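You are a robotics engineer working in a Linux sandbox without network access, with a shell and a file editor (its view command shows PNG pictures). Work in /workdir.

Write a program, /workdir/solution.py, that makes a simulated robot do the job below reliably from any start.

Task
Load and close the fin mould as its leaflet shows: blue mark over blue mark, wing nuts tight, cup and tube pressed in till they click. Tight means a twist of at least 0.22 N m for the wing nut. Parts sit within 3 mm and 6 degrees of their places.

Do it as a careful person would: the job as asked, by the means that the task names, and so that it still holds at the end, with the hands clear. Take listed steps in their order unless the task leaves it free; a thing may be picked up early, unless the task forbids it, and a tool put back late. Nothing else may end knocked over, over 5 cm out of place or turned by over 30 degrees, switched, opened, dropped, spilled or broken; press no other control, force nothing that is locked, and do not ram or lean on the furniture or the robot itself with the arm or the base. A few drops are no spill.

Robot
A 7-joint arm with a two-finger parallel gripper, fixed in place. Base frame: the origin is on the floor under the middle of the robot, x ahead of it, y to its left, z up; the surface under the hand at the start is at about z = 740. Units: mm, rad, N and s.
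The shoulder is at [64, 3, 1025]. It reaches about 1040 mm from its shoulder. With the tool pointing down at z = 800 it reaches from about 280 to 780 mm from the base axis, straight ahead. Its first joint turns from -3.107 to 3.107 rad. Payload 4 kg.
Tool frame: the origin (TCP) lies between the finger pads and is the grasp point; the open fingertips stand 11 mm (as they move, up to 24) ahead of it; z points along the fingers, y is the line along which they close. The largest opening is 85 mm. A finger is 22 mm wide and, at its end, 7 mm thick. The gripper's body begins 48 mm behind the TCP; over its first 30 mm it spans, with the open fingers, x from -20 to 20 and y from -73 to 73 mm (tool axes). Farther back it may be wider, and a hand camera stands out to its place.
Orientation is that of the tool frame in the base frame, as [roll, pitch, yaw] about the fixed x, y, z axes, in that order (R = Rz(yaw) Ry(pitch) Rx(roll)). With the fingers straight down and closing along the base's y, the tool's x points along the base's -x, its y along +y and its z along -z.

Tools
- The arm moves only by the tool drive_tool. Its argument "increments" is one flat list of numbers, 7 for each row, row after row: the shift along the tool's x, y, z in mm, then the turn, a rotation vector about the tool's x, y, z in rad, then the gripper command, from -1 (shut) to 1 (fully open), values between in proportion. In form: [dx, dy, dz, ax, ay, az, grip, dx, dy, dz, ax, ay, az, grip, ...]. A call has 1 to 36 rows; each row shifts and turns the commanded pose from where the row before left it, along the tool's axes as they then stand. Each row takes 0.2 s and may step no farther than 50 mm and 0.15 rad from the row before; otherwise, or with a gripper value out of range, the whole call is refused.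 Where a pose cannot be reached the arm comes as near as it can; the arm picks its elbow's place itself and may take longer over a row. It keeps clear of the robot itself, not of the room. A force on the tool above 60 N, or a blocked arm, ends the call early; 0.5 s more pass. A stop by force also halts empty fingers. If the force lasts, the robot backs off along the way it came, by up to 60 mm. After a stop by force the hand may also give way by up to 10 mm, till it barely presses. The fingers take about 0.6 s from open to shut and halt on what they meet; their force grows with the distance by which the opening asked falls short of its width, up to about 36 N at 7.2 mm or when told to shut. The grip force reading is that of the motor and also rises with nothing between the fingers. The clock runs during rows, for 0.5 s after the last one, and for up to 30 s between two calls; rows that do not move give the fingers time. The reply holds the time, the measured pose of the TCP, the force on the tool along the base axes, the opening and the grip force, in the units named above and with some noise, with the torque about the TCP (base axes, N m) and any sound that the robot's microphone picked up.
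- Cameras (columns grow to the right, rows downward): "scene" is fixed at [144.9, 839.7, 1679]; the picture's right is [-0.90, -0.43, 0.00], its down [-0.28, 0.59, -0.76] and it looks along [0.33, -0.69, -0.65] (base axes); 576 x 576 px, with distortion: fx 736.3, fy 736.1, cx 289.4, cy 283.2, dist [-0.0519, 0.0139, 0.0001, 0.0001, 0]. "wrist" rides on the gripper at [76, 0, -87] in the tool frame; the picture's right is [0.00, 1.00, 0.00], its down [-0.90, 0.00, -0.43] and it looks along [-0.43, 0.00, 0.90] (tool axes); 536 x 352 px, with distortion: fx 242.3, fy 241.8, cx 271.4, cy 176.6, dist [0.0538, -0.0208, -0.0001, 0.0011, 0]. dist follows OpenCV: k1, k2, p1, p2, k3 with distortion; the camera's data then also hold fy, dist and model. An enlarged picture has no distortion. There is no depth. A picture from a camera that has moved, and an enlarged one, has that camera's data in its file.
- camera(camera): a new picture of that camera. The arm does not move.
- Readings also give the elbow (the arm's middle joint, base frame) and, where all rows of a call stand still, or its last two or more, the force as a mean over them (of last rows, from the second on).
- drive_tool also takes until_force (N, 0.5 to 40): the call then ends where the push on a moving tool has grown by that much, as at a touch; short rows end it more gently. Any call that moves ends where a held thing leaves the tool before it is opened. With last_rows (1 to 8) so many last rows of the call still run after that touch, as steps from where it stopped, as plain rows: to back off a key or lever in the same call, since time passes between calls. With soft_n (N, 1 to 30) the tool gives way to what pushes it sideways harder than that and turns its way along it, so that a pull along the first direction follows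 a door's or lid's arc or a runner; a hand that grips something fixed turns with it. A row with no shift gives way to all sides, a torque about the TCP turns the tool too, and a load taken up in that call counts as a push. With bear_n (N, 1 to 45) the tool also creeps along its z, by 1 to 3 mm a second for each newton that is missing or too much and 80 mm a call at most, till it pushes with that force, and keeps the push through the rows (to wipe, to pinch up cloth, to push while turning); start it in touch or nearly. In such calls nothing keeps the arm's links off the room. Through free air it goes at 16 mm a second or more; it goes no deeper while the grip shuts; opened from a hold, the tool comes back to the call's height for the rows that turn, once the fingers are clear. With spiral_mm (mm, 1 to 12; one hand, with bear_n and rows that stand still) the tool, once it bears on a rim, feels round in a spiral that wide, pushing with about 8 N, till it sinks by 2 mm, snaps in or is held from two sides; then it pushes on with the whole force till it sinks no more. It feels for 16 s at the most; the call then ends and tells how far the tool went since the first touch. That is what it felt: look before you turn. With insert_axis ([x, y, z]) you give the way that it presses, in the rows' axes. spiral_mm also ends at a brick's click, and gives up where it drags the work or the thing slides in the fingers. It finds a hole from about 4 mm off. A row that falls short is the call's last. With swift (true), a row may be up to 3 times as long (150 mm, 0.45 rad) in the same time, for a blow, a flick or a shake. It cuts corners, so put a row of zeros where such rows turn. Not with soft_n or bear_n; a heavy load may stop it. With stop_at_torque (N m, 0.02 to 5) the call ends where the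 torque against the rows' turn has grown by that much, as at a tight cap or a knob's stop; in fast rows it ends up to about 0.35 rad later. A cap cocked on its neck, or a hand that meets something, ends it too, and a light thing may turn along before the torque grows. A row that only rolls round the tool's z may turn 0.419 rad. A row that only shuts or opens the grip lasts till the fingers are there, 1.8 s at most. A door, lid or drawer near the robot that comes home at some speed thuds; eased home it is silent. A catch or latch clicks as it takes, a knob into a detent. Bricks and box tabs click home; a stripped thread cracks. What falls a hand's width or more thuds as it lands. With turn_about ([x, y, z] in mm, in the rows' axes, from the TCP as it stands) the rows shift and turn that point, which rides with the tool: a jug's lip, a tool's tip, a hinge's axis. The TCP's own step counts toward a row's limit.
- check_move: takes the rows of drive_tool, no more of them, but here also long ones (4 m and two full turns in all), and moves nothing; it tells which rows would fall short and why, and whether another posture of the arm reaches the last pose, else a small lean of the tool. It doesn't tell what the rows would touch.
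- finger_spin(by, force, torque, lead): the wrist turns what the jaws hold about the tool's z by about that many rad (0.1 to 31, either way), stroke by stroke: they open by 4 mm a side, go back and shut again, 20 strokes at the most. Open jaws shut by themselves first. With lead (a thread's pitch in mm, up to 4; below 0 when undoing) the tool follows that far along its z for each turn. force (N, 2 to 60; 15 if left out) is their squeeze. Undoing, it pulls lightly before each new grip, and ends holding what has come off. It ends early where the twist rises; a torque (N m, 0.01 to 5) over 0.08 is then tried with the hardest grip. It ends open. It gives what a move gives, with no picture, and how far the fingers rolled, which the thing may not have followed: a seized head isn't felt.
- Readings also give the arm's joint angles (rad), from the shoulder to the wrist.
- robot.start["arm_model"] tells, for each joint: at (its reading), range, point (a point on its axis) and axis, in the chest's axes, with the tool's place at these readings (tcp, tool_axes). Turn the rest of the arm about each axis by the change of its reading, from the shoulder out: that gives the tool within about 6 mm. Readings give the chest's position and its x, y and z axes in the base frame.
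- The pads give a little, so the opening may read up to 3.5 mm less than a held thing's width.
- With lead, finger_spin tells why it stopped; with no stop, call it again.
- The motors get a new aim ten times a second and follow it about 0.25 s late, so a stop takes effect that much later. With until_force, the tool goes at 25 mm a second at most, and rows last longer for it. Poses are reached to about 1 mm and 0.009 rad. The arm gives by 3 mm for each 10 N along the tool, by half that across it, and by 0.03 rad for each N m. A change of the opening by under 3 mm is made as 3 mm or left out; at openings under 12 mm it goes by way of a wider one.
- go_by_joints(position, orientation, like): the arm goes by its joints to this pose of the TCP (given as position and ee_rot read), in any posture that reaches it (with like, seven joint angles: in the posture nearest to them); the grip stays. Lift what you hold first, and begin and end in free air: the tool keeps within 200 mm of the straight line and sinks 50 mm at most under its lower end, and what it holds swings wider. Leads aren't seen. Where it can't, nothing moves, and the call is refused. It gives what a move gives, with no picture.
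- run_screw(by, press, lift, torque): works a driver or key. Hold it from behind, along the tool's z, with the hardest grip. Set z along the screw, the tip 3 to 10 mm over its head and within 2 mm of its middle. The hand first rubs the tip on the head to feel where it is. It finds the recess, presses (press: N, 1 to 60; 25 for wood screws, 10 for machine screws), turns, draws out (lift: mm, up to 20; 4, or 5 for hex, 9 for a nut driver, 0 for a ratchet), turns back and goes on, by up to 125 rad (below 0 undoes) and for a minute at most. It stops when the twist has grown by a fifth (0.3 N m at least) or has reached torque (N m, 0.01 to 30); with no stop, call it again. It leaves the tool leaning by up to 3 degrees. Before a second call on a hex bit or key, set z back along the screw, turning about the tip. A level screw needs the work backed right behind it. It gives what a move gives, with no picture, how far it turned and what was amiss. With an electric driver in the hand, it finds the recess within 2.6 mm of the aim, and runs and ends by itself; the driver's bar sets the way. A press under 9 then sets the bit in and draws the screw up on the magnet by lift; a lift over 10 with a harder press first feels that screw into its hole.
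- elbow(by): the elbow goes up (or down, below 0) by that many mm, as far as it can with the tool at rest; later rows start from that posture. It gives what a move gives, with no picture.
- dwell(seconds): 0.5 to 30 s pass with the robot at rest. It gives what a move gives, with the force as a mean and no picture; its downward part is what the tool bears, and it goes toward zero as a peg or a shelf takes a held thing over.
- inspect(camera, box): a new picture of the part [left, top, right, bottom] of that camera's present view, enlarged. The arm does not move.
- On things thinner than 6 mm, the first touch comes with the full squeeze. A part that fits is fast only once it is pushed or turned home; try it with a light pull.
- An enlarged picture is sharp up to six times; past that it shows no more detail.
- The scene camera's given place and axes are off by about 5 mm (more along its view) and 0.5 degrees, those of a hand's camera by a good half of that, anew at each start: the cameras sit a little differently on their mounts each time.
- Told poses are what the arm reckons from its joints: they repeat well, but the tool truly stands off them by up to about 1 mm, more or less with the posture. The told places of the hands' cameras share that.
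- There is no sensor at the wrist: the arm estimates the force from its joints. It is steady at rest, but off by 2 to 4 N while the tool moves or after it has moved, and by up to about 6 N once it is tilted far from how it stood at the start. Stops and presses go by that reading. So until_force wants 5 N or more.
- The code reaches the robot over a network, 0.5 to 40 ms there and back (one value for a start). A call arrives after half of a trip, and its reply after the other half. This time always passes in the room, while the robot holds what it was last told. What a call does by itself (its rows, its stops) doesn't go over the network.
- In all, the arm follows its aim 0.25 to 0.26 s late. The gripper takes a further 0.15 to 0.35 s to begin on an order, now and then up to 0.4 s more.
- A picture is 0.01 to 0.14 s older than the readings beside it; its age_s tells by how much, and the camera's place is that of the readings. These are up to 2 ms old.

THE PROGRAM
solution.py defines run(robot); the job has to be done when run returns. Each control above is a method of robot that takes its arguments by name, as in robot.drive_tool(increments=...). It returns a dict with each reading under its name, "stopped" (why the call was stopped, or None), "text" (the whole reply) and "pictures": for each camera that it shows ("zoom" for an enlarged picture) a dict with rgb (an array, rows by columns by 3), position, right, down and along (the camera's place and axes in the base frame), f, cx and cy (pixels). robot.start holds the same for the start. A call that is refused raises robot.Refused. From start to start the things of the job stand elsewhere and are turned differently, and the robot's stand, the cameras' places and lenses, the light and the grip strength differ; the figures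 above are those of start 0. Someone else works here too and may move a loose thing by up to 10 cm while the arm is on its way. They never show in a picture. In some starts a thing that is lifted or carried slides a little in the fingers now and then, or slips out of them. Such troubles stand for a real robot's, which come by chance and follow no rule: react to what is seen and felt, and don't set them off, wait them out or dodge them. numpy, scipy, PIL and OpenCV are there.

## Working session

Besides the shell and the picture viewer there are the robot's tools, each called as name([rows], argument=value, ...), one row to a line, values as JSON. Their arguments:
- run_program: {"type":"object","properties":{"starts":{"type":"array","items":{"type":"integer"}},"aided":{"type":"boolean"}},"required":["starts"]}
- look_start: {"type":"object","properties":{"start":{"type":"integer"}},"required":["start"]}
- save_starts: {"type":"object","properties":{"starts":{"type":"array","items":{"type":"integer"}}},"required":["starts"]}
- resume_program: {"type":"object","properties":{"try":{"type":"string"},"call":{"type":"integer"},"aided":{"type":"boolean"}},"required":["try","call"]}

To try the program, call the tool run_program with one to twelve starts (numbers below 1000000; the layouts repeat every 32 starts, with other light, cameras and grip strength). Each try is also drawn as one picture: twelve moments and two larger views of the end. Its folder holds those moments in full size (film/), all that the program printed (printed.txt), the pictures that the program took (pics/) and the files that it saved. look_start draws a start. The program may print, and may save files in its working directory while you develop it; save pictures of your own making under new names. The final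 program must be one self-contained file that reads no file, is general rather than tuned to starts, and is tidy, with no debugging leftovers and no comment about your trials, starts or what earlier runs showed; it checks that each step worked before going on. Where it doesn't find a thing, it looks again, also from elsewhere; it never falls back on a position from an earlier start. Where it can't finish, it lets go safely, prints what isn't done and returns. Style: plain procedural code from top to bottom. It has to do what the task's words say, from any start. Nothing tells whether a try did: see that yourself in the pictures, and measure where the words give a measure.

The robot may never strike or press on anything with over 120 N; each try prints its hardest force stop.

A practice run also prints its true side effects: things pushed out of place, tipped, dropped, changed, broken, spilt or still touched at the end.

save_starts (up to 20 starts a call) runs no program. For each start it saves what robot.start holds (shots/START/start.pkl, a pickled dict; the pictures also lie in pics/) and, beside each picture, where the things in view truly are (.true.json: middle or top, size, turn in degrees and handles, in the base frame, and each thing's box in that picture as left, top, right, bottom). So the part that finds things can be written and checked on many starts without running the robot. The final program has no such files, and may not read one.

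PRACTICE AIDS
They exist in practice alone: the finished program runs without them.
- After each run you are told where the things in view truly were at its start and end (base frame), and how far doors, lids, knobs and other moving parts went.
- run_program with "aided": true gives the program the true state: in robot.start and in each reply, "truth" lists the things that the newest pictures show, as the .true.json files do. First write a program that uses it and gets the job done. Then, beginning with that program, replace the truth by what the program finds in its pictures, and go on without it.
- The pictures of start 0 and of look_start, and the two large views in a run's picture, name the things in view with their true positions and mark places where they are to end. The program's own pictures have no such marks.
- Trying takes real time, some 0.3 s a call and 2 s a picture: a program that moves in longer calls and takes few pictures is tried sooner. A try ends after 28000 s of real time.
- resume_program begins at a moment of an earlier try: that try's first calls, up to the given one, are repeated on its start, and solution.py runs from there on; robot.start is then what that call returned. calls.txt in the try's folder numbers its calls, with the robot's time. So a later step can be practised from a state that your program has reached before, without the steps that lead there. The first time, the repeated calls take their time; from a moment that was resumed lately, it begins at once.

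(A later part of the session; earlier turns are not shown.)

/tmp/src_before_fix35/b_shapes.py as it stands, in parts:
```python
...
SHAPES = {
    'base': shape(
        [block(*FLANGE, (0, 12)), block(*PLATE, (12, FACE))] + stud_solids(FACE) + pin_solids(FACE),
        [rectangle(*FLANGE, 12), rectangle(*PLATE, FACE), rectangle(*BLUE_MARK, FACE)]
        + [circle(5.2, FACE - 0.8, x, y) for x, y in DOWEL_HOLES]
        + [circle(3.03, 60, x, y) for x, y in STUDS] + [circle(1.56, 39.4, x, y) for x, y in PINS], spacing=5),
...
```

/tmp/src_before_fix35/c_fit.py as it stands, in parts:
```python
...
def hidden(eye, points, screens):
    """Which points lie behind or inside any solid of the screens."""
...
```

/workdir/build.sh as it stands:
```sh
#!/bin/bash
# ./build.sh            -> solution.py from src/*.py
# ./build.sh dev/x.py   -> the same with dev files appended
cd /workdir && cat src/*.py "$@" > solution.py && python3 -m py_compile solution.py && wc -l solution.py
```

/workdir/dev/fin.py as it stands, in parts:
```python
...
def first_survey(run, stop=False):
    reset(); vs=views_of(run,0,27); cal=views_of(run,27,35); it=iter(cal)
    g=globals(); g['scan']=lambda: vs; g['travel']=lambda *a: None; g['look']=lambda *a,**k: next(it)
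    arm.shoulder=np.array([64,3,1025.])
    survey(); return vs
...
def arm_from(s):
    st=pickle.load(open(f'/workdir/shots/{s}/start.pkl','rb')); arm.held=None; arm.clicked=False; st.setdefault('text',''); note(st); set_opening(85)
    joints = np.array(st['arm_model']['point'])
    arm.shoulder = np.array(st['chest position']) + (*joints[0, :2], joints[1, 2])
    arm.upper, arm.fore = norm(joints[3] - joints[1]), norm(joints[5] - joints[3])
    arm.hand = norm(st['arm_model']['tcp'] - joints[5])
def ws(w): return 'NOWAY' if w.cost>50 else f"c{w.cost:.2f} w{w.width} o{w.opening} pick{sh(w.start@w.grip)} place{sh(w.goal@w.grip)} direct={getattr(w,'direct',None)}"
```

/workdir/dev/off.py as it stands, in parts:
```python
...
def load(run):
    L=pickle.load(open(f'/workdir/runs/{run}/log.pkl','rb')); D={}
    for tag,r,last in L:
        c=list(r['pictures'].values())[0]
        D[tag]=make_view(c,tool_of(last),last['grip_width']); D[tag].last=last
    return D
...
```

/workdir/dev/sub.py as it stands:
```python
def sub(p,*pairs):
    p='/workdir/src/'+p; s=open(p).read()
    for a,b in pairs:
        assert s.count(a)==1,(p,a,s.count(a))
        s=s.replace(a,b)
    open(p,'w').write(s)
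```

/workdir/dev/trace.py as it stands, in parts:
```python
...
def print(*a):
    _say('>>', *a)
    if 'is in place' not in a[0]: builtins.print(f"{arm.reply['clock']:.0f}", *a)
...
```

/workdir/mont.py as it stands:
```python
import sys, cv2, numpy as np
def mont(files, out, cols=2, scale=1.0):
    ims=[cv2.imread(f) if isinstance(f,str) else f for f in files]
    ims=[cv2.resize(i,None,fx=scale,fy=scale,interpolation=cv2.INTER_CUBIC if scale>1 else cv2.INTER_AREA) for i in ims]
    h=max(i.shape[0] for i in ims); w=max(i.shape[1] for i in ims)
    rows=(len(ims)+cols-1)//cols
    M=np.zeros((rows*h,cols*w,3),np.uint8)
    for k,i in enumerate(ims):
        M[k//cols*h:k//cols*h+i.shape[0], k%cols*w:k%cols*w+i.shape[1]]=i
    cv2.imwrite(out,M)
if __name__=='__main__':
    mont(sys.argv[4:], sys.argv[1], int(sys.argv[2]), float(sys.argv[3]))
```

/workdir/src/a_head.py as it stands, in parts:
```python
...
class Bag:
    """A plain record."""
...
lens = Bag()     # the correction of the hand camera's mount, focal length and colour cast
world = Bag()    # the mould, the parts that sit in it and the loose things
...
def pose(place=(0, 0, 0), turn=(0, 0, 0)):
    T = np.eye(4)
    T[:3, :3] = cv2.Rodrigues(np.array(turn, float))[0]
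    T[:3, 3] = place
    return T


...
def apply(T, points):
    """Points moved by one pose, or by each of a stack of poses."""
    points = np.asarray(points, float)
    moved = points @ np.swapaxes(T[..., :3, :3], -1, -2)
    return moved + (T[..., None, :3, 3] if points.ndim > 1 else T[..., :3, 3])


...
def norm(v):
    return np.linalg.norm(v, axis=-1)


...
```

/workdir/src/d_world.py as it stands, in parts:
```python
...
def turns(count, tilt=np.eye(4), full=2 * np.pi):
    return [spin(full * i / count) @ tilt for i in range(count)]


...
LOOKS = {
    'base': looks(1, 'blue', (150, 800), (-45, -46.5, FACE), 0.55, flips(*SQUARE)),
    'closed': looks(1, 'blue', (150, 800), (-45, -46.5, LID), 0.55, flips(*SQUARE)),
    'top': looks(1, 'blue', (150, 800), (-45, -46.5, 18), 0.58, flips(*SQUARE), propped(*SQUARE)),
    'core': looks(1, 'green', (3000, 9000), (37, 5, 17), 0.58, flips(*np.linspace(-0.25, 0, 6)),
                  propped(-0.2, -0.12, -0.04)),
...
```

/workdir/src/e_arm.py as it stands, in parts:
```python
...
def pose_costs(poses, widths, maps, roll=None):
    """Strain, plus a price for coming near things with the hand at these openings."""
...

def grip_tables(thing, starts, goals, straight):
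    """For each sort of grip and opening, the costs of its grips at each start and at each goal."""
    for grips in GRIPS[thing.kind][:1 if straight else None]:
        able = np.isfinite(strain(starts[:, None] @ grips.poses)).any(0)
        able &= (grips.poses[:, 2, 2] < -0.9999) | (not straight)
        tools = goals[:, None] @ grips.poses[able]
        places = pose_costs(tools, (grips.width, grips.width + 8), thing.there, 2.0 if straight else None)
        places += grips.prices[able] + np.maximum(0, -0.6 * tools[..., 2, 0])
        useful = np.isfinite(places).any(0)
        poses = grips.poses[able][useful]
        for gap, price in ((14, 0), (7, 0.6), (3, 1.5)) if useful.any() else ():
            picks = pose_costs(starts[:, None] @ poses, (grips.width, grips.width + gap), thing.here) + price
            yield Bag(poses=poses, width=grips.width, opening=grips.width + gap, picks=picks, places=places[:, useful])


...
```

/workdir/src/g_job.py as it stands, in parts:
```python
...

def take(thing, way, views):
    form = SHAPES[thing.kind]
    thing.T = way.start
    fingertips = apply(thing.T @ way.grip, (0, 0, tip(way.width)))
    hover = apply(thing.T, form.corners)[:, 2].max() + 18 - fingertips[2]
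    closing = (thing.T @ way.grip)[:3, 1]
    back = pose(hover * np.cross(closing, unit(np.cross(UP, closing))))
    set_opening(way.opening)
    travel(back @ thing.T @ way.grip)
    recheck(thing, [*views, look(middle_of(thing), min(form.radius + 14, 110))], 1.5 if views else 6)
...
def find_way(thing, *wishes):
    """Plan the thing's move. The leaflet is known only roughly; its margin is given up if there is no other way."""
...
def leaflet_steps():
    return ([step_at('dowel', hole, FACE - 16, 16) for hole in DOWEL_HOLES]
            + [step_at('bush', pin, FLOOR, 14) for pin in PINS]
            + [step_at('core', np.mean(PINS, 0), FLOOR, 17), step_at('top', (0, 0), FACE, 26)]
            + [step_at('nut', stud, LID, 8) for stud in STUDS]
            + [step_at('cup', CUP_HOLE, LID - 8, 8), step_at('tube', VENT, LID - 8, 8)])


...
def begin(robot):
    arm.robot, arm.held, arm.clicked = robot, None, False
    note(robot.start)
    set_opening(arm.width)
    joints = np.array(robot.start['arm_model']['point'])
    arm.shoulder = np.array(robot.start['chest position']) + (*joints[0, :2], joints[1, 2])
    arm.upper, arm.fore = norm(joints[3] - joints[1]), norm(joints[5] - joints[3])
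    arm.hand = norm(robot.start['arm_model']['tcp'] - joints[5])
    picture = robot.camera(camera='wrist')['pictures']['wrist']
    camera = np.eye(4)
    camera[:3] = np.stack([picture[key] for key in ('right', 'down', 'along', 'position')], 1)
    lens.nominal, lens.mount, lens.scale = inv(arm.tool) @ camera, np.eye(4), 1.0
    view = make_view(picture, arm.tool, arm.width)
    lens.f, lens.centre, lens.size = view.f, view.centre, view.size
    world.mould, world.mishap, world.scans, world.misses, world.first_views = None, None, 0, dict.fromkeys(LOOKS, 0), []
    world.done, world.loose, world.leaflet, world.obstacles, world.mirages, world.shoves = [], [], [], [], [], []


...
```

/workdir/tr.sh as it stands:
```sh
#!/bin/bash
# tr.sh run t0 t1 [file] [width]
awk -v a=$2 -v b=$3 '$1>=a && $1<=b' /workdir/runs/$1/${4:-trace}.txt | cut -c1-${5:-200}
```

run_program(starts=[154,110,149,90,89,87,129,95])

```text
start 154: the program ran to its end; ended at 1355 s after 865 calls; force stops 0; side effects: none; picture: runs/046_start154/film.png
truly, at the start (base frame, mm): fin mould middle [598.0, 70.0, 770.0], turned -12.0 degrees; steel dowel middle [667.0, -106.0, 758.0], turned 110.0 degrees; steel dowel middle [670.0, -65.0, 758.0], turned -166.0 degrees; brass bush middle [514.0, -150.0, 749.0], turned 63.0 degrees; brass bush middle [562.0, -271.0, 749.0], turned 63.0 degrees; green fin core middle [397.0, 15.0, 749.0], turned 104.0 degrees; mould top middle [585.0, 332.0, 764.0], turned 32.0 degrees; wing nut middle [768.0, -232.0, 751.0], turned -85.0 degrees; wing nut middle [422.0, -118.0, 751.0], turned 3.0 degrees; red pouring cup middle [487.0, -304.0, 755.0], turned 163.0 degrees; white vent tube middle [642.0, -251.0, 775.0], turned -76.0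 degrees
truly, at the end (base frame, mm): fin mould middle [598.0, 70.0, 770.0], turned -12.0 degrees; mould top middle [598.0, 70.0, 798.0], turned -12.0 degrees; wing nut middle [741.0, -235.0, 747.0], turned -78.0 degrees; wing nut middle [505.0, 82.0, 803.0], turned 93.0 degrees; red pouring cup middle [487.0, -304.0, 755.0], turned 163.0 degrees; white vent tube middle [642.0, -251.0, 775.0], turned -76.0 degrees; drilled block middle [637.0, -234.0, 749.0], turned -76.0 degrees; black cleat middle [585.0, -380.0, 748.0], turned 5.0 degrees; zinc anode middle [465.0, -380.0, 748.0], turned -10.0 degrees; fin mould leaflet middle [901.0, 89.0, 873.0], turned -95.0 degrees; brown mailer left lid wing middle [650.0, -585.0, 741.0], turned to 0.0 degrees (shut 90.0, open 0.0); brown mailer left inner wall middle [480.0, -496.0, 741.0], turned to 0.0 degrees (shut 90.0, open 0.0); brown mailer left back ear middle [564.0, -576.0, 741.0], turned to 0.0 degrees (shut 90.0, open 0.0); brown mailer left wall top middle [480.0, -530.0, 741.0], turned to 0.0 degrees (shut 90.0, open 0.0)
truly, parts that move: brown mailer left inner wall turns from 90 (shut) to 0 (open) degrees: 0 at the start, 0 to 0 on the way, 0 at the end; brown mailer left wall top turns from 90 (shut) to 0 (open) degrees: 0 at the start, 0 to 0 on the way, 0 at the end; brown mailer left outer wall turns from 90 (shut) to 0 (open) degrees: -0 at the start, -0 to -0 on the way, -0 at the end; brown mailer left lid wing turns from 90 (shut) to 0 (open) degrees: 0 at the start, 0 to 0 on the way, 0 at the end; brown mailer left back ear turns from 90 (shut) to 0 (open) degrees: 0 at the start, 0 to 0 on the way, 0 at the end
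458 At the nut: the nut slipped out of the fingers
551 At the nut: the nut is not where it was
650 At the nut: the nut is not where it was
746 At the nut: the nut is not where it was
852 At the nut: the nut is not where it was
953 At the nut: the nut is not where it was
1051 At the nut: the nut is not where it was
1151 At the nut: the nut is not where it was
1252 At the nut: the nut is not where it was
1352 At the nut: the nut is not where it was
1354 Not done: nut, cup, tube

start 110: the program ran to its end; ended at 793 s after 522 calls; force stops 0; side effects: none; picture: runs/046_start110/film.png
truly, at the start (base frame, mm): fin mould middle [534.0, 74.0, 770.0], turned -108.0 degrees; steel dowel middle [403.0, -298.0, 758.0], turned 23.0 degrees; steel dowel middle [559.0, -114.0, 758.0], turned 121.0 degrees; brass bush middle [345.0, -136.0, 749.0], turned 95.0 degrees; brass bush middle [459.0, -305.0, 749.0], turned -129.0 degrees; green fin core middle [339.0, -39.0, 749.0], turned 102.0 degrees; mould top middle [477.0, 358.0, 764.0], turned 52.0 degrees; wing nut middle [496.0, -209.0, 751.0], turned 1.0 degrees; wing nut middle [459.0, -101.0, 751.0], turned -153.0 degrees; red pouring cup middle [579.0, -294.0, 759.0], turned -32.0 degrees; white vent tube middle [605.0, -198.0, 775.0], turned -90.0 degrees; fin mould leaflet middle [804.0, 54.0, 873.0], turned -77.0 degrees
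truly, at the end (base frame, mm): fin mould middle [533.0, 74.0, 770.0], turned -108.0 degrees; steel dowel middle [540.0, -22.0, 776.0], turned 67.0 degrees; steel dowel middle [595.0, 149.0, 776.0], turned 153.0 degrees; brass bush middle [534.0, 124.0, 774.0], turned -79.0 degrees; mould top middle [533.0, 74.0, 798.0], turned -108.0 degrees; wing nut middle [497.0, -13.0, 803.0], turned 87.0 degrees; wing nut middle [554.0, 166.0, 803.0], turned -73.0 degrees; red pouring cup middle [541.0, 124.0, 804.0], turned -21.0 degrees; white vent tube middle [530.0, 21.0, 809.0], turned 1.0 degrees; fin mould leaflet middle [804.0, 54.0, 873.0], turned -77.0 degrees; drilled block middle [606.0, -178.0, 749.0], turned -90.0 degrees
truly, parts that move: brown mailer left inner wall turns from 90 (shut) to 0 (open) degrees: 0 at the start, 0 to 0 on the way, 0 at the end; brown mailer left wall top turns from 90 (shut) to 0 (open) degrees: 0 at the start, 0 to 0 on the way, 0 at the end; brown mailer left back ear turns from 90 (shut) to 0 (open) degrees: 0 at the start, 0 to 0 on the way, 0 at the end; brown mailer left lid wing turns from 90 (shut) to 0 (open) degrees: 0 at the start, 0 to 0 on the way, 0 at the end
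793 The mould is loaded and closed.

start 149: the program ran to its end; ended at 825 s after 557 calls; force stops 0; side effects: none; picture: runs/046_start149/film.png
truly, at the start (base frame, mm): fin mould middle [666.0, 66.0, 770.0], turned -3.0 degrees; steel dowel middle [472.0, 55.0, 758.0], turned 165.0 degrees; steel dowel middle [523.0, -37.0, 758.0], turned -136.0 degrees; brass bush middle [757.0, -55.0, 749.0], turned -60.0 degrees; brass bush middle [612.0, -172.0, 749.0], turned -46.0 degrees; green fin core middle [481.0, -165.0, 749.0], turned -106.0 degrees; mould top middle [531.0, 334.0, 764.0], turned 94.0 degrees; wing nut middle [606.0, -314.0, 751.0], turned 72.0 degrees; wing nut middle [858.0, -70.0, 751.0], turned -8.0 degrees; red pouring cup middle [668.0, -228.0, 755.0], turned 39.0 degrees; white vent tube middle [744.0, -217.0, 775.0], turned -99.0 degrees
truly, at the end (base frame, mm): fin mould middle [667.0, 67.0, 770.0], turned -3.0 degrees; steel dowel middle [579.0, 107.0, 776.0], turned 121.0 degrees; steel dowel middle [759.0, 98.0, 776.0], turned -35.0 degrees; mould top middle [668.0, 67.0, 798.0], turned -3.0 degrees; wing nut middle [761.0, 54.0, 803.0], turned -92.0 degrees; wing nut middle [573.0, 63.0, 803.0], turned 84.0 degrees; red pouring cup middle [617.0, 62.0, 804.0], turned 74.0 degrees; white vent tube middle [720.0, 77.0, 809.0], turned -66.0 degrees; fin mould leaflet middle [1010.0, 29.0, 873.0], turned -94.0 degrees; drilled block middle [747.0, -199.0, 749.0], turned -99.0 degrees
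truly, parts that move: brown mailer left inner wall turns from 90 (shut) to 0 (open) degrees: 0 at the start, 0 to 0 on the way, 0 at the end; brown mailer left wall top turns from 90 (shut) to 0 (open) degrees: 0 at the start, 0 to 0 on the way, 0 at the end; brown mailer left outer wall turns from 90 (shut) to 0 (open) degrees: -0 at the start, -0 to -0 on the way, -0 at the end
825 The mould is loaded and closed.

start 90: the program ran to its end; ended at 844 s after 597 calls; force stops 0; side effects: none; picture: runs/046_start90/film.png
truly, at the start (base frame, mm): fin mould middle [598.0, 70.0, 770.0], turned -12.0 degrees; steel dowel middle [667.0, -106.0, 758.0], turned 110.0 degrees; steel dowel middle [670.0, -65.0, 758.0], turned -166.0 degrees; brass bush middle [514.0, -150.0, 749.0], turned 63.0 degrees; brass bush middle [562.0, -271.0, 749.0], turned 63.0 degrees; green fin core middle [397.0, 15.0, 749.0], turned 104.0 degrees; mould top middle [585.0, 332.0, 764.0], turned 32.0 degrees; wing nut middle [768.0, -232.0, 751.0], turned -85.0 degrees; wing nut middle [422.0, -118.0, 751.0], turned 3.0 degrees; red pouring cup middle [487.0, -304.0, 755.0], turned 163.0 degrees; white vent tube middle [642.0, -251.0, 775.0], turned -76.0 degrees; drilled block middle [637.0, -234.0, 749.0], turned -76.0 degrees; zinc anode middle [465.0, -380.0, 748.0], turned -10.0 degrees; black cleat middle [585.0, -380.0, 748.0], turned 5.0 degrees
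truly, at the end (base frame, mm): fin mould middle [599.0, 70.0, 770.0], turned -12.0 degrees; steel dowel middle [694.0, 87.0, 776.0], turned 109.0 degrees; steel dowel middle [518.0, 125.0, 776.0], turned -150.0 degrees; mould top middle [599.0, 71.0, 798.0], turned -12.0 degrees; wing nut middle [689.0, 43.0, 803.0], turned 94.0 degrees; wing nut middle [505.0, 82.0, 803.0], turned 95.0 degrees; red pouring cup middle [549.0, 73.0, 804.0], turned 142.0 degrees; white vent tube middle [653.0, 72.0, 809.0], turned -42.0 degrees; fin mould leaflet middle [901.0, 89.0, 873.0], turned -95.0 degrees; drilled block middle [637.0, -234.0, 749.0], turned -76.0 degrees
truly, parts that move: brown mailer left inner wall turns from 90 (shut) to 0 (open) degrees: 0 at the start, 0 to 0 on the way, 0 at the end; brown mailer left wall top turns from 90 (shut) to 0 (open) degrees: 0 at the start, 0 to 0 on the way, 0 at the end; brown mailer left outer wall turns from 90 (shut) to 0 (open) degrees: -0 at the start, -0 to -0 on the way, -0 at the end; brown mailer left lid wing turns from 90 (shut) to 0 (open) degrees: 0 at the start, 0 to 0 on the way, 0 at the end
844 The mould is loaded and closed.

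start 89: the program ran to its end; ended at 874 s after 609 calls; force stops 0; side effects: none; picture: runs/046_start89/film.png
truly, at the start (base frame, mm): fin mould middle [654.0, 130.0, 770.0], turned -15.0 degrees; steel dowel middle [630.0, -117.0, 758.0], turned 83.0 degrees; steel dowel middle [622.0, -70.0, 758.0], turned 59.0 degrees; brass bush middle [831.0, -36.0, 749.0], turned 35.0 degrees; brass bush middle [701.0, -99.0, 749.0], turned -153.0 degrees; green fin core middle [489.0, -220.0, 749.0], turned -81.0 degrees; mould top middle [573.0, 355.0, 764.0], turned 18.0 degrees; wing nut middle [554.0, -79.0, 751.0], turned -140.0 degrees; wing nut middle [880.0, -80.0, 751.0], turned 150.0 degrees; red pouring cup middle [714.0, -156.0, 755.0], turned -180.0 degrees; white vent tube middle [755.0, -148.0, 775.0], turned -90.0 degrees; drilled block middle [755.0, -130.0, 749.0], turned -90.0 degrees; zinc anode middle [565.0, -330.0, 748.0], turned -10.0 degrees; black cleat middle [685.0, -330.0, 748.0], turned 5.0 degrees
truly, at the end (base frame, mm): fin mould middle [654.0, 130.0, 770.0], turned -15.0 degrees; steel dowel middle [751.0, 142.0, 776.0], turned 107.0 degrees; steel dowel middle [576.0, 187.0, 776.0], turned 78.0 degrees; mould top middle [655.0, 130.0, 798.0], turned -15.0 degrees; wing nut middle [561.0, 146.0, 803.0], turned -77.0 degrees; wing nut middle [743.0, 98.0, 803.0], turned -91.0 degrees; red pouring cup middle [605.0, 135.0, 804.0], turned 57.0 degrees; white vent tube middle [709.0, 129.0, 809.0], turned -45.0 degrees; fin mould leaflet middle [973.0, 186.0, 873.0], turned -94.0 degrees; drilled block middle [755.0, -130.0, 749.0], turned -90.0 degrees
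truly, parts that move: brown mailer left inner wall turns from 90 (shut) to 0 (open) degrees: 0 at the start, 0 to 0 on the way, 0 at the end; brown mailer left wall top turns from 90 (shut) to 0 (open) degrees: 0 at the start, 0 to 0 on the way, 0 at the end; brown mailer left front ear turns from 90 (shut) to 0 (open) degrees: -0 at the start, -0 to -0 on the way, -0 at the end; brown mailer left outer wall turns from 90 (shut) to 0 (open) degrees: -0 at the start, -0 to -0 on the way, -0 at the end
874 The mould is loaded and closed.

start 87: the program ran to its end; ended at 938 s after 636 calls; force stops 0; side effects: none; picture: runs/046_start87/film.png
truly, at the start (base frame, mm): fin mould middle [506.0, 59.0, 770.0], turned 2.0 degrees; steel dowel middle [727.0, -202.0, 758.0], turned 178.0 degrees; steel dowel middle [653.0, -346.0, 758.0], turned -163.0 degrees; brass bush middle [776.0, -180.0, 749.0], turned 90.0 degrees; brass bush middle [578.0, -58.0, 749.0], turned 169.0 degrees; green fin core middle [411.0, -120.0, 749.0], turned -69.0 degrees; mould top middle [561.0, 301.0, 764.0], turned 131.0 degrees; wing nut middle [432.0, -310.0, 751.0], turned -63.0 degrees; wing nut middle [384.0, -244.0, 751.0], turned -176.0 degrees; red pouring cup middle [516.0, -175.0, 755.0], turned 109.0 degrees; white vent tube middle [602.0, -205.0, 775.0], turned -52.0 degrees; drilled block middle [591.0, -191.0, 749.0], turned -52.0 degrees
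truly, at the end (base frame, mm): fin mould middle [506.0, 60.0, 770.0], turned 2.0 degrees; steel dowel middle [415.0, 93.0, 776.0], turned -72.0 degrees; steel dowel middle [595.0, 98.0, 776.0], turned -167.0 degrees; mould top middle [507.0, 60.0, 798.0], turned 2.0 degrees; wing nut middle [600.0, 54.0, 803.0], turned 89.0 degrees; wing nut middle [412.0, 49.0, 803.0], turned -87.0 degrees; red pouring cup middle [457.0, 50.0, 804.0], turned 65.0 degrees; white vent tube middle [558.0, 75.0, 809.0], turned -35.0 degrees; fin mould leaflet middle [844.0, 94.0, 873.0], turned -88.0 degrees; drilled block middle [591.0, -191.0, 749.0], turned -52.0 degrees
truly, parts that move: brown mailer left inner wall turns from 90 (shut) to 0 (open) degrees: 0 at the start, 0 to 0 on the way, 0 at the end; brown mailer left wall top turns from 90 (shut) to 0 (open) degrees: 0 at the start, 0 to 0 on the way, 0 at the end; brown mailer left outer wall turns from 90 (shut) to 0 (open) degrees: -0 at the start, -0 to -0 on the way, -0 at the end; brown mailer left lid wing turns from 90 (shut) to 0 (open) degrees: 0 at the start, 0 to 0 on the way, 0 at the end
177 At the bush: the bush slipped out of the fingers
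938 The mould is loaded and closed.

start 129: the program ran to its end; ended at 789 s after 553 calls; force stops 0; side effects: none; picture: runs/046_start129/film.png
truly, at the start (base frame, mm): fin mould middle [640.0, 109.0, 770.0], turned 161.0 degrees; steel dowel middle [509.0, -38.0, 758.0], turned -146.0 degrees; steel dowel middle [428.0, 28.0, 758.0], turned -132.0 degrees; brass bush middle [434.0, -22.0, 749.0], turned -84.0 degrees; brass bush middle [460.0, 22.0, 749.0], turned 2.0 degrees; green fin core middle [427.0, -190.0, 749.0], turned -147.0 degrees; mould top middle [617.0, 407.0, 764.0], turned -123.0 degrees; wing nut middle [562.0, -167.0, 751.0], turned -154.0 degrees; wing nut middle [586.0, -85.0, 751.0], turned -90.0 degrees; red pouring cup middle [654.0, -306.0, 755.0], turned 0.0 degrees; white vent tube middle [708.0, -178.0, 775.0], turned -117.0 degrees; drilled block middle [716.0, -162.0, 749.0], turned -117.0 degrees; fin mould leaflet middle [926.0, 58.0, 873.0], turned -97.0 degrees
truly, at the end (base frame, mm): fin mould middle [641.0, 109.0, 770.0], turned 161.0 degrees; steel dowel middle [714.0, 45.0, 776.0], turned -143.0 degrees; steel dowel middle [544.0, 104.0, 776.0], turned -145.0 degrees; mould top middle [641.0, 108.0, 798.0], turned 161.0 degrees; wing nut middle [554.0, 147.0, 803.0], turned -81.0 degrees; wing nut middle [732.0, 85.0, 803.0], turned 87.0 degrees; red pouring cup middle [691.0, 100.0, 804.0], turned 89.0 degrees; white vent tube middle [588.0, 113.0, 809.0], turned -94.0 degrees; fin mould leaflet middle [926.0, 58.0, 873.0], turned -97.0 degrees; drilled block middle [716.0, -161.0, 749.0], turned -117.0 degrees
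truly, parts that move: brown mailer left inner wall turns from 90 (shut) to 0 (open) degrees: 0 at the start, 0 to 0 on the way, 0 at the end; brown mailer left wall top turns from 90 (shut) to 0 (open) degrees: 0 at the start, 0 to 0 on the way, 0 at the end; brown mailer left outer wall turns from 90 (shut) to 0 (open) degrees: -0 at the start, -0 to -0 on the way, -0 at the end
789 The mould is loaded and closed.

start 95: the program ran to its end; ended at 862 s after 591 calls; force stops 0; side effects: none; picture: runs/046_start95/film.png
truly, at the start (base frame, mm): fin mould middle [603.0, 157.0, 770.0], turned 180.0 degrees; steel dowel middle [436.0, -12.0, 758.0], turned -161.0 degrees; steel dowel middle [473.0, 27.0, 758.0], turned 163.0 degrees; brass bush middle [746.0, -294.0, 749.0], turned 169.0 degrees; brass bush middle [454.0, 60.0, 749.0], turned -115.0 degrees; green fin core middle [559.0, -17.0, 749.0], turned 91.0 degrees; mould top middle [525.0, 342.0, 764.0], turned -22.0 degrees; wing nut middle [647.0, -11.0, 751.0], turned 165.0 degrees; wing nut middle [479.0, -168.0, 751.0], turned -53.0 degrees; red pouring cup middle [738.0, -10.0, 755.0], turned -135.0 degrees; white vent tube middle [675.0, -186.0, 775.0], turned -73.0 degrees; drilled block middle [670.0, -169.0, 749.0], turned -73.0 degrees; zinc anode middle [515.0, -380.0, 748.0], turned -10.0 degrees; fin mould leaflet middle [911.0, 0.0, 873.0], turned -88.0 degrees; black cleat middle [635.0, -380.0, 748.0], turned 5.0 degrees
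truly, at the end (base frame, mm): fin mould middle [603.0, 157.0, 770.0], turned 180.0 degrees; steel dowel middle [513.0, 121.0, 776.0], turned 155.0 degrees; steel dowel middle [693.0, 120.0, 776.0], turned 123.0 degrees; brass bush middle [650.0, 171.0, 774.0], turned -145.0 degrees; mould top middle [604.0, 157.0, 798.0], turned 180.0 degrees; wing nut middle [697.0, 164.0, 803.0], turned -72.0 degrees; wing nut middle [509.0, 165.0, 803.0], turned 105.0 degrees; red pouring cup middle [654.0, 164.0, 804.0], turned 1.0 degrees; white vent tube middle [552.0, 144.0, 809.0], turned -3.0 degrees; fin mould leaflet middle [911.0, 0.0, 873.0], turned -88.0 degrees; drilled block middle [669.0, -170.0, 749.0], turned -73.0 degrees
truly, parts that move: brown mailer left inner wall turns from 90 (shut) to 0 (open) degrees: 0 at the start, 0 to 0 on the way, 0 at the end; brown mailer left wall top turns from 90 (shut) to 0 (open) degrees: 0 at the start, 0 to 0 on the way, 0 at the end; brown mailer left outer wall turns from 90 (shut) to 0 (open) degrees: -0 at the start, -0 to -0 on the way, -0 at the end; brown mailer left lid wing turns from 90 (shut) to 0 (open) degrees: 0 at the start, 0 to 0 on the way, 0 at the end; brown mailer left front ear turns from 90 (shut) to 0 (open) degrees: -0 at the start, -0 to -0 on the way, -0 at the end
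205 At the core: the core slipped out of the fingers
862 The mould is loaded and closed.
```

```bash
cd /workdir && ./tr.sh 046_start154 450 760 trace 230 | grep -v "stops so far" | head -50; d=runs/046_start154; python3 mont.py v/a.png 3 0.6 $(ls $d/o*recheck_failed.jpg | head -9)
```

```text
 455.5   measure_load() -> None [-4.1   0.12 29.74] z[ 0.26  0.   -0.97] x[-0. -1. -0.] w41.6 q0.66 n141 #52
 456.7 take(nut[769.4,-232.6,740.0 h94 t0.0],way(c3.61 w42 o56 pick[765.4,-232.8,770.0 h4 t15.0] place[504.0,-188.9,770.0 h75 t15.0]),..) -> None [765.1,-233.2,789.5 h5 t14.9] F[1.6, 0.4, -1.1] Tz-0.08 w41.2 q[0.1 1.  0.6]
 457.2   !! stopped in row 1: the held thing left the tool; the commanded pose is now the measured one [765.0,-233.1,790.7 h5 t14.9] F[1.7, 1.0, -1.2] Tz-0.12 w23.9 q[0.1 1.  0.6]
 458.0 >> At the nut: the nut slipped out of the fingers
 466.7 unwind() -> None 
 487.6   fit_mould(..) -> True [599.2,70.1,740.0 h-12 t0.0] q0.00 n0 #53
 524.4   recheck(nut[749.6,-233.8,755.6 h-77 t56.4],..,6,3) -> None q0.66 n117 #54
 524.4 survey() -> None cup[481.0,-323.8,753.8 h136 t89.1] tube[642.4,-251.8,750.0 h6 t0.0] block[637.3,-232.6,740.0 h-76 t0.0] nut[751.0,-233.8,752.8 h-78 t62.0] leaflet [792.8,-71.5,740.0 h-5 t0.0]
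 528.7   fit_mould(..,..) -> True [599.0,69.7,740.0 h-12 t0.0] q0.75 n255 #55
 528.7 find_in_seat(nut) -> None q0.10 n156 #56
 538.0 recheck(nut[751.0,-233.8,752.8 h-78 t62.0],..,6,3) -> None q0.65 n117 #57
 538.0 plan_move(nut[751.0,-233.7,752.7 h-78 t62.1],..,True,0) -> way(c7.17 w42 o56 pick[730.8,-238.0,765.4 h-168 t42.9] place[502.3,-195.0,768.5 h75 t40.6]) VIA
 551.0     recheck FAILED q0.19 n145 #58
 551.0 >> At the nut: the nut is not where it was
 565.1 unwind() -> None 
 584.7   fit_mould(..) -> True [599.5,70.2,740.0 h-12 t0.0] q0.00 n0 #59
 623.4   recheck(nut[750.0,-232.6,755.3 h-71 t56.7],..,6,3) -> None q0.64 n117 #60
 623.4 survey() -> None cup[481.0,-324.5,754.8 h-52 t89.6] tube[642.7,-252.4,750.0 h10 t0.0] block[637.7,-232.7,740.0 h-76 t0.0] nut[750.8,-233.6,752.1 h-78 t61.9] leaflet [791.6,-83.4,740.0 h-6 t0.0]
 627.7   fit_mould(..,..) -> True [599.4,69.7,740.0 h-12 t0.0] q0.81 n256 #61
 627.7 find_in_seat(nut) -> None q0.06 n154 #62
 637.1 recheck(nut[750.8,-233.6,752.1 h-78 t61.9],..,6,3) -> None q0.64 n117 #63
 637.1 plan_move(nut[750.9,-233.6,752.3 h-78 t62.1],..,True,4) -> way(c7.17 w42 o56 pick[730.6,-238.0,765.0 h-168 t42.9] place[502.3,-195.0,768.5 h75 t40.6]) VIA
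 649.7     recheck FAILED q0.16 n145 #64
 649.7 >> At the nut: the nut is not where it was
 663.8 unwind() -> None 
 681.4   fit_mould(..) -> True [599.5,70.2,740.0 h-12 t0.0] q0.00 n0 #65
 721.1   recheck(nut[751.2,-234.2,753.5 h-76 t61.3],..,6,3) -> None q0.66 n117 #66
 721.1 survey() -> None cup[481.2,-324.7,755.0 h-28 t89.3] tube[642.8,-252.5,750.0 h10 t0.0] block[637.8,-232.9,740.0 h-76 t0.0] nut[750.9,-233.8,753.1 h-78 t62.0] leaflet [792.8,-71.5,740.0 h-5 t0.0]
 724.9   fit_mould(..,..) -> True [599.1,69.6,740.0 h-12 t0.0] q0.79 n257 #67
 724.9 find_in_seat(nut) -> None q0.08 n155 #68
 733.6 recheck(nut[750.9,-233.8,753.1 h-78 t62.0],..,6,3) -> None q0.65 n117 #69
 733.6 plan_move(nut[751.1,-233.7,752.5 h-78 t61.9],..,True,0) -> way(c7.17 w42 o56 pick[730.9,-238.1,765.2 h-168 t43.1] place[502.3,-195.0,768.5 h75 t40.6]) VIA
 746.4     recheck FAILED q0.17 n145 #70
 746.4 >> At the nut: the nut is not where it was
```

View /workdir/v/a.png

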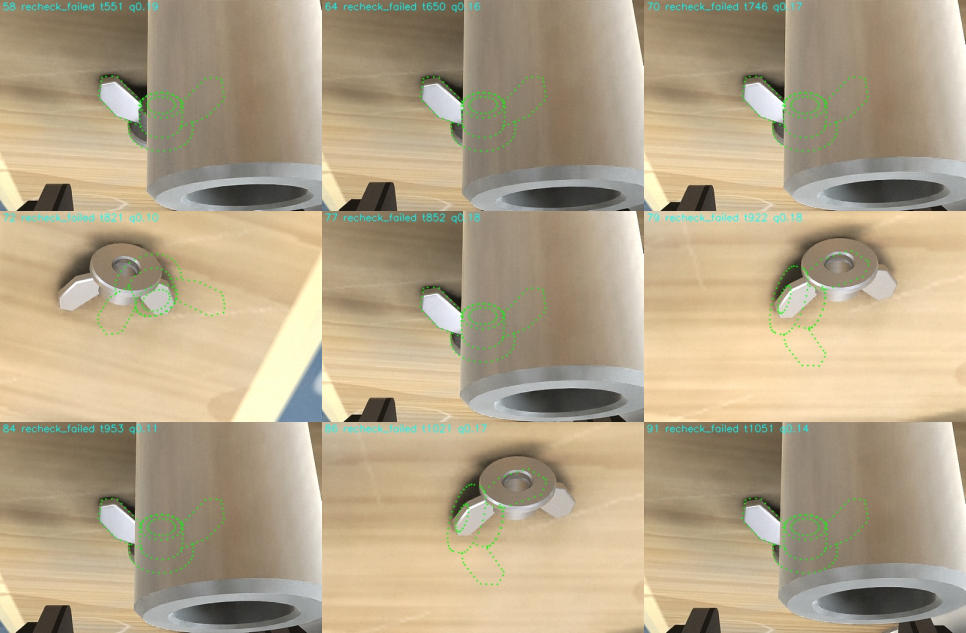

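```bash
cd /workdir && python3 - <<'E'
exec(open('/workdir/dev/sub.py').read())
sub('e_arm.py',("""def grip_tables(""","""def letdowns(poses):
    \"\"\"For each tool pose, how many grips much like it have failed.\"\"\"
    marks = [(0, 0, 0), lens.nominal[:3, 3]]
    return sum(norm(apply(poses, marks) - apply(T, marks)).max(-1) < 35 for T in world.failed_grips)


def grip_tables("""),
("""            picks = pose_costs(starts[:, None] @ poses, (grips.width, grips.width + gap), thing.here) + price
            yield""","""            picks = pose_costs(starts[:, None] @ poses, (grips.width, grips.width + gap), thing.here) + price
            picks += 1.5 * letdowns(starts[:, None] @ poses)
            yield"""))
sub('g_job.py',("""        take(thing, way, views)
""","""        world.failed_grips.append(way.start @ way.grip)
        take(thing, way, views)
        world.failed_grips.pop()
"""),
("""    world.mould, world.mishap, world.scans, world.misses, world.first_views = None, None, 0, dict.fromkeys(LOOKS, 0), []
    world.done, world.loose, world.leaflet, world.obstacles, world.mirages, world.shoves = [], [], [], [], [], []
""","""    world.mould, world.done, world.loose, world.leaflet, world.obstacles = None, [], [], [], []
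    world.scans, world.first_views, world.misses = 0, [], dict.fromkeys(LOOKS, 0)
    world.mishap, world.mirages, world.shoves, world.failed_grips = None, [], [], []
"""))
E
sed -i 's/^    world.done, world.loose, world.leaflet, world.obstacles, world.mirages, world.shoves = .*/&; world.failed_grips=[]/' dev/fin.py
cat > dev/t70.py <<'E'
exec(open('/workdir/dev/fin.py').read())
vs=first_survey('046_start154'); arm_from(154)
L=pickle.load(open('/workdir/runs/046_start154/log.pkl','rb')); e=[x for x in L if 545<x['clock']<552][-1]
steps=leaflet_steps(); world.done=steps[:7]
world.loose=[Bag(kind=k,T=T,moved=True) for k,T in e['loose']]; nut=[t for t in world.loose if t.kind=='nut'][0]
goals=world.mould@steps[7].seat@np.array(turns(24))
others=[(SHAPES[t.kind],t.T) for t in world.loose if t is not nut]
for i in range(5):
    t=time.time(); w=find_way(nut,goals,True,0); G=w.start@w.grip
    hid=[hidden(apply(G@pose((0,0,-b)),lens.nominal[:3,3]),apply(nut.T,SHAPES['nut'].corners),others).mean().round(2) for b in (0,35)]
    print(ws(w),hid,round(time.time()-t)); world.failed_grips.append(G)
E
python3 dev/t70.py
```

```text
c7.24 w42 o56 pick[731,-238,765 h-168 z12 t137] place[502,-195,768 h75 z75 t139] direct=False [np.float64(0.64), np.float64(0.59)] 4
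c7.31 w42 o56 pick[733,-237,766 h12 z12 t145] place[511,-175,766 h60 z-120 t132] direct=False [np.float64(0.0), np.float64(0.0)] 4
c8.74 w42 o56 pick[731,-238,765 h-168 z12 t137] place[502,-195,768 h75 z75 t139] direct=False [np.float64(0.64), np.float64(0.59)] 4
c8.81 w42 o56 pick[733,-237,766 h12 z12 t145] place[511,-175,766 h60 z-120 t132] direct=False [np.float64(0.0), np.float64(0.0)] 4
c9.55 w42 o56 pick[741,-236,766 h12 z13 t167] place[505,-95,765 h90 z90 t167] direct=False [np.float64(0.0), np.float64(0.0)] 4
```

```bash
cd /workdir && ./build.sh && wc -l solution.py && awk 'length>120' solution.py | head; grep -n "#" solution.py | head -100
```

```text
1743 solution.py
1743 solution.py
29:arm = Bag()      # the robot, its last reading, the grip command and what it holds
30:lens = Bag()     # the correction of the hand camera's mount, focal length and colour cast
31:world = Bag()    # the mould, the parts that sit in it and the loose things
34:# ---------------------------------------------------------------- geometry
123:# ---------------------------------------------------------------- shapes
139:FACE, FLOOR, LID = 34.0, 25.5, 52.0    # over the bench: the base's face, its cavity, the top's face
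228:# ---------------------------------------------------------------- pictures and fitting
407:# ---------------------------------------------------------------- what stands where
469:# ---------------------------------------------------------------- finding things
519:WOOD = np.array([165, 144, 112])    # the bench's colour in neutral light
675:# ---------------------------------------------------------------- moving the arm
874:# ---------------------------------------------------------------- planning grips and views
1076:# ---------------------------------------------------------------- looking
1150:    # Each side sees the mould off by what its own place is off, less what the camera's is.
1290:# ---------------------------------------------------------------- taking and putting down
1458:# ---------------------------------------------------------------- the steps of the job
1460:LEAD = 1.25 / (2 * np.pi)    # of the studs' thread, for each rad
1686:# ---------------------------------------------------------------- the whole job
```

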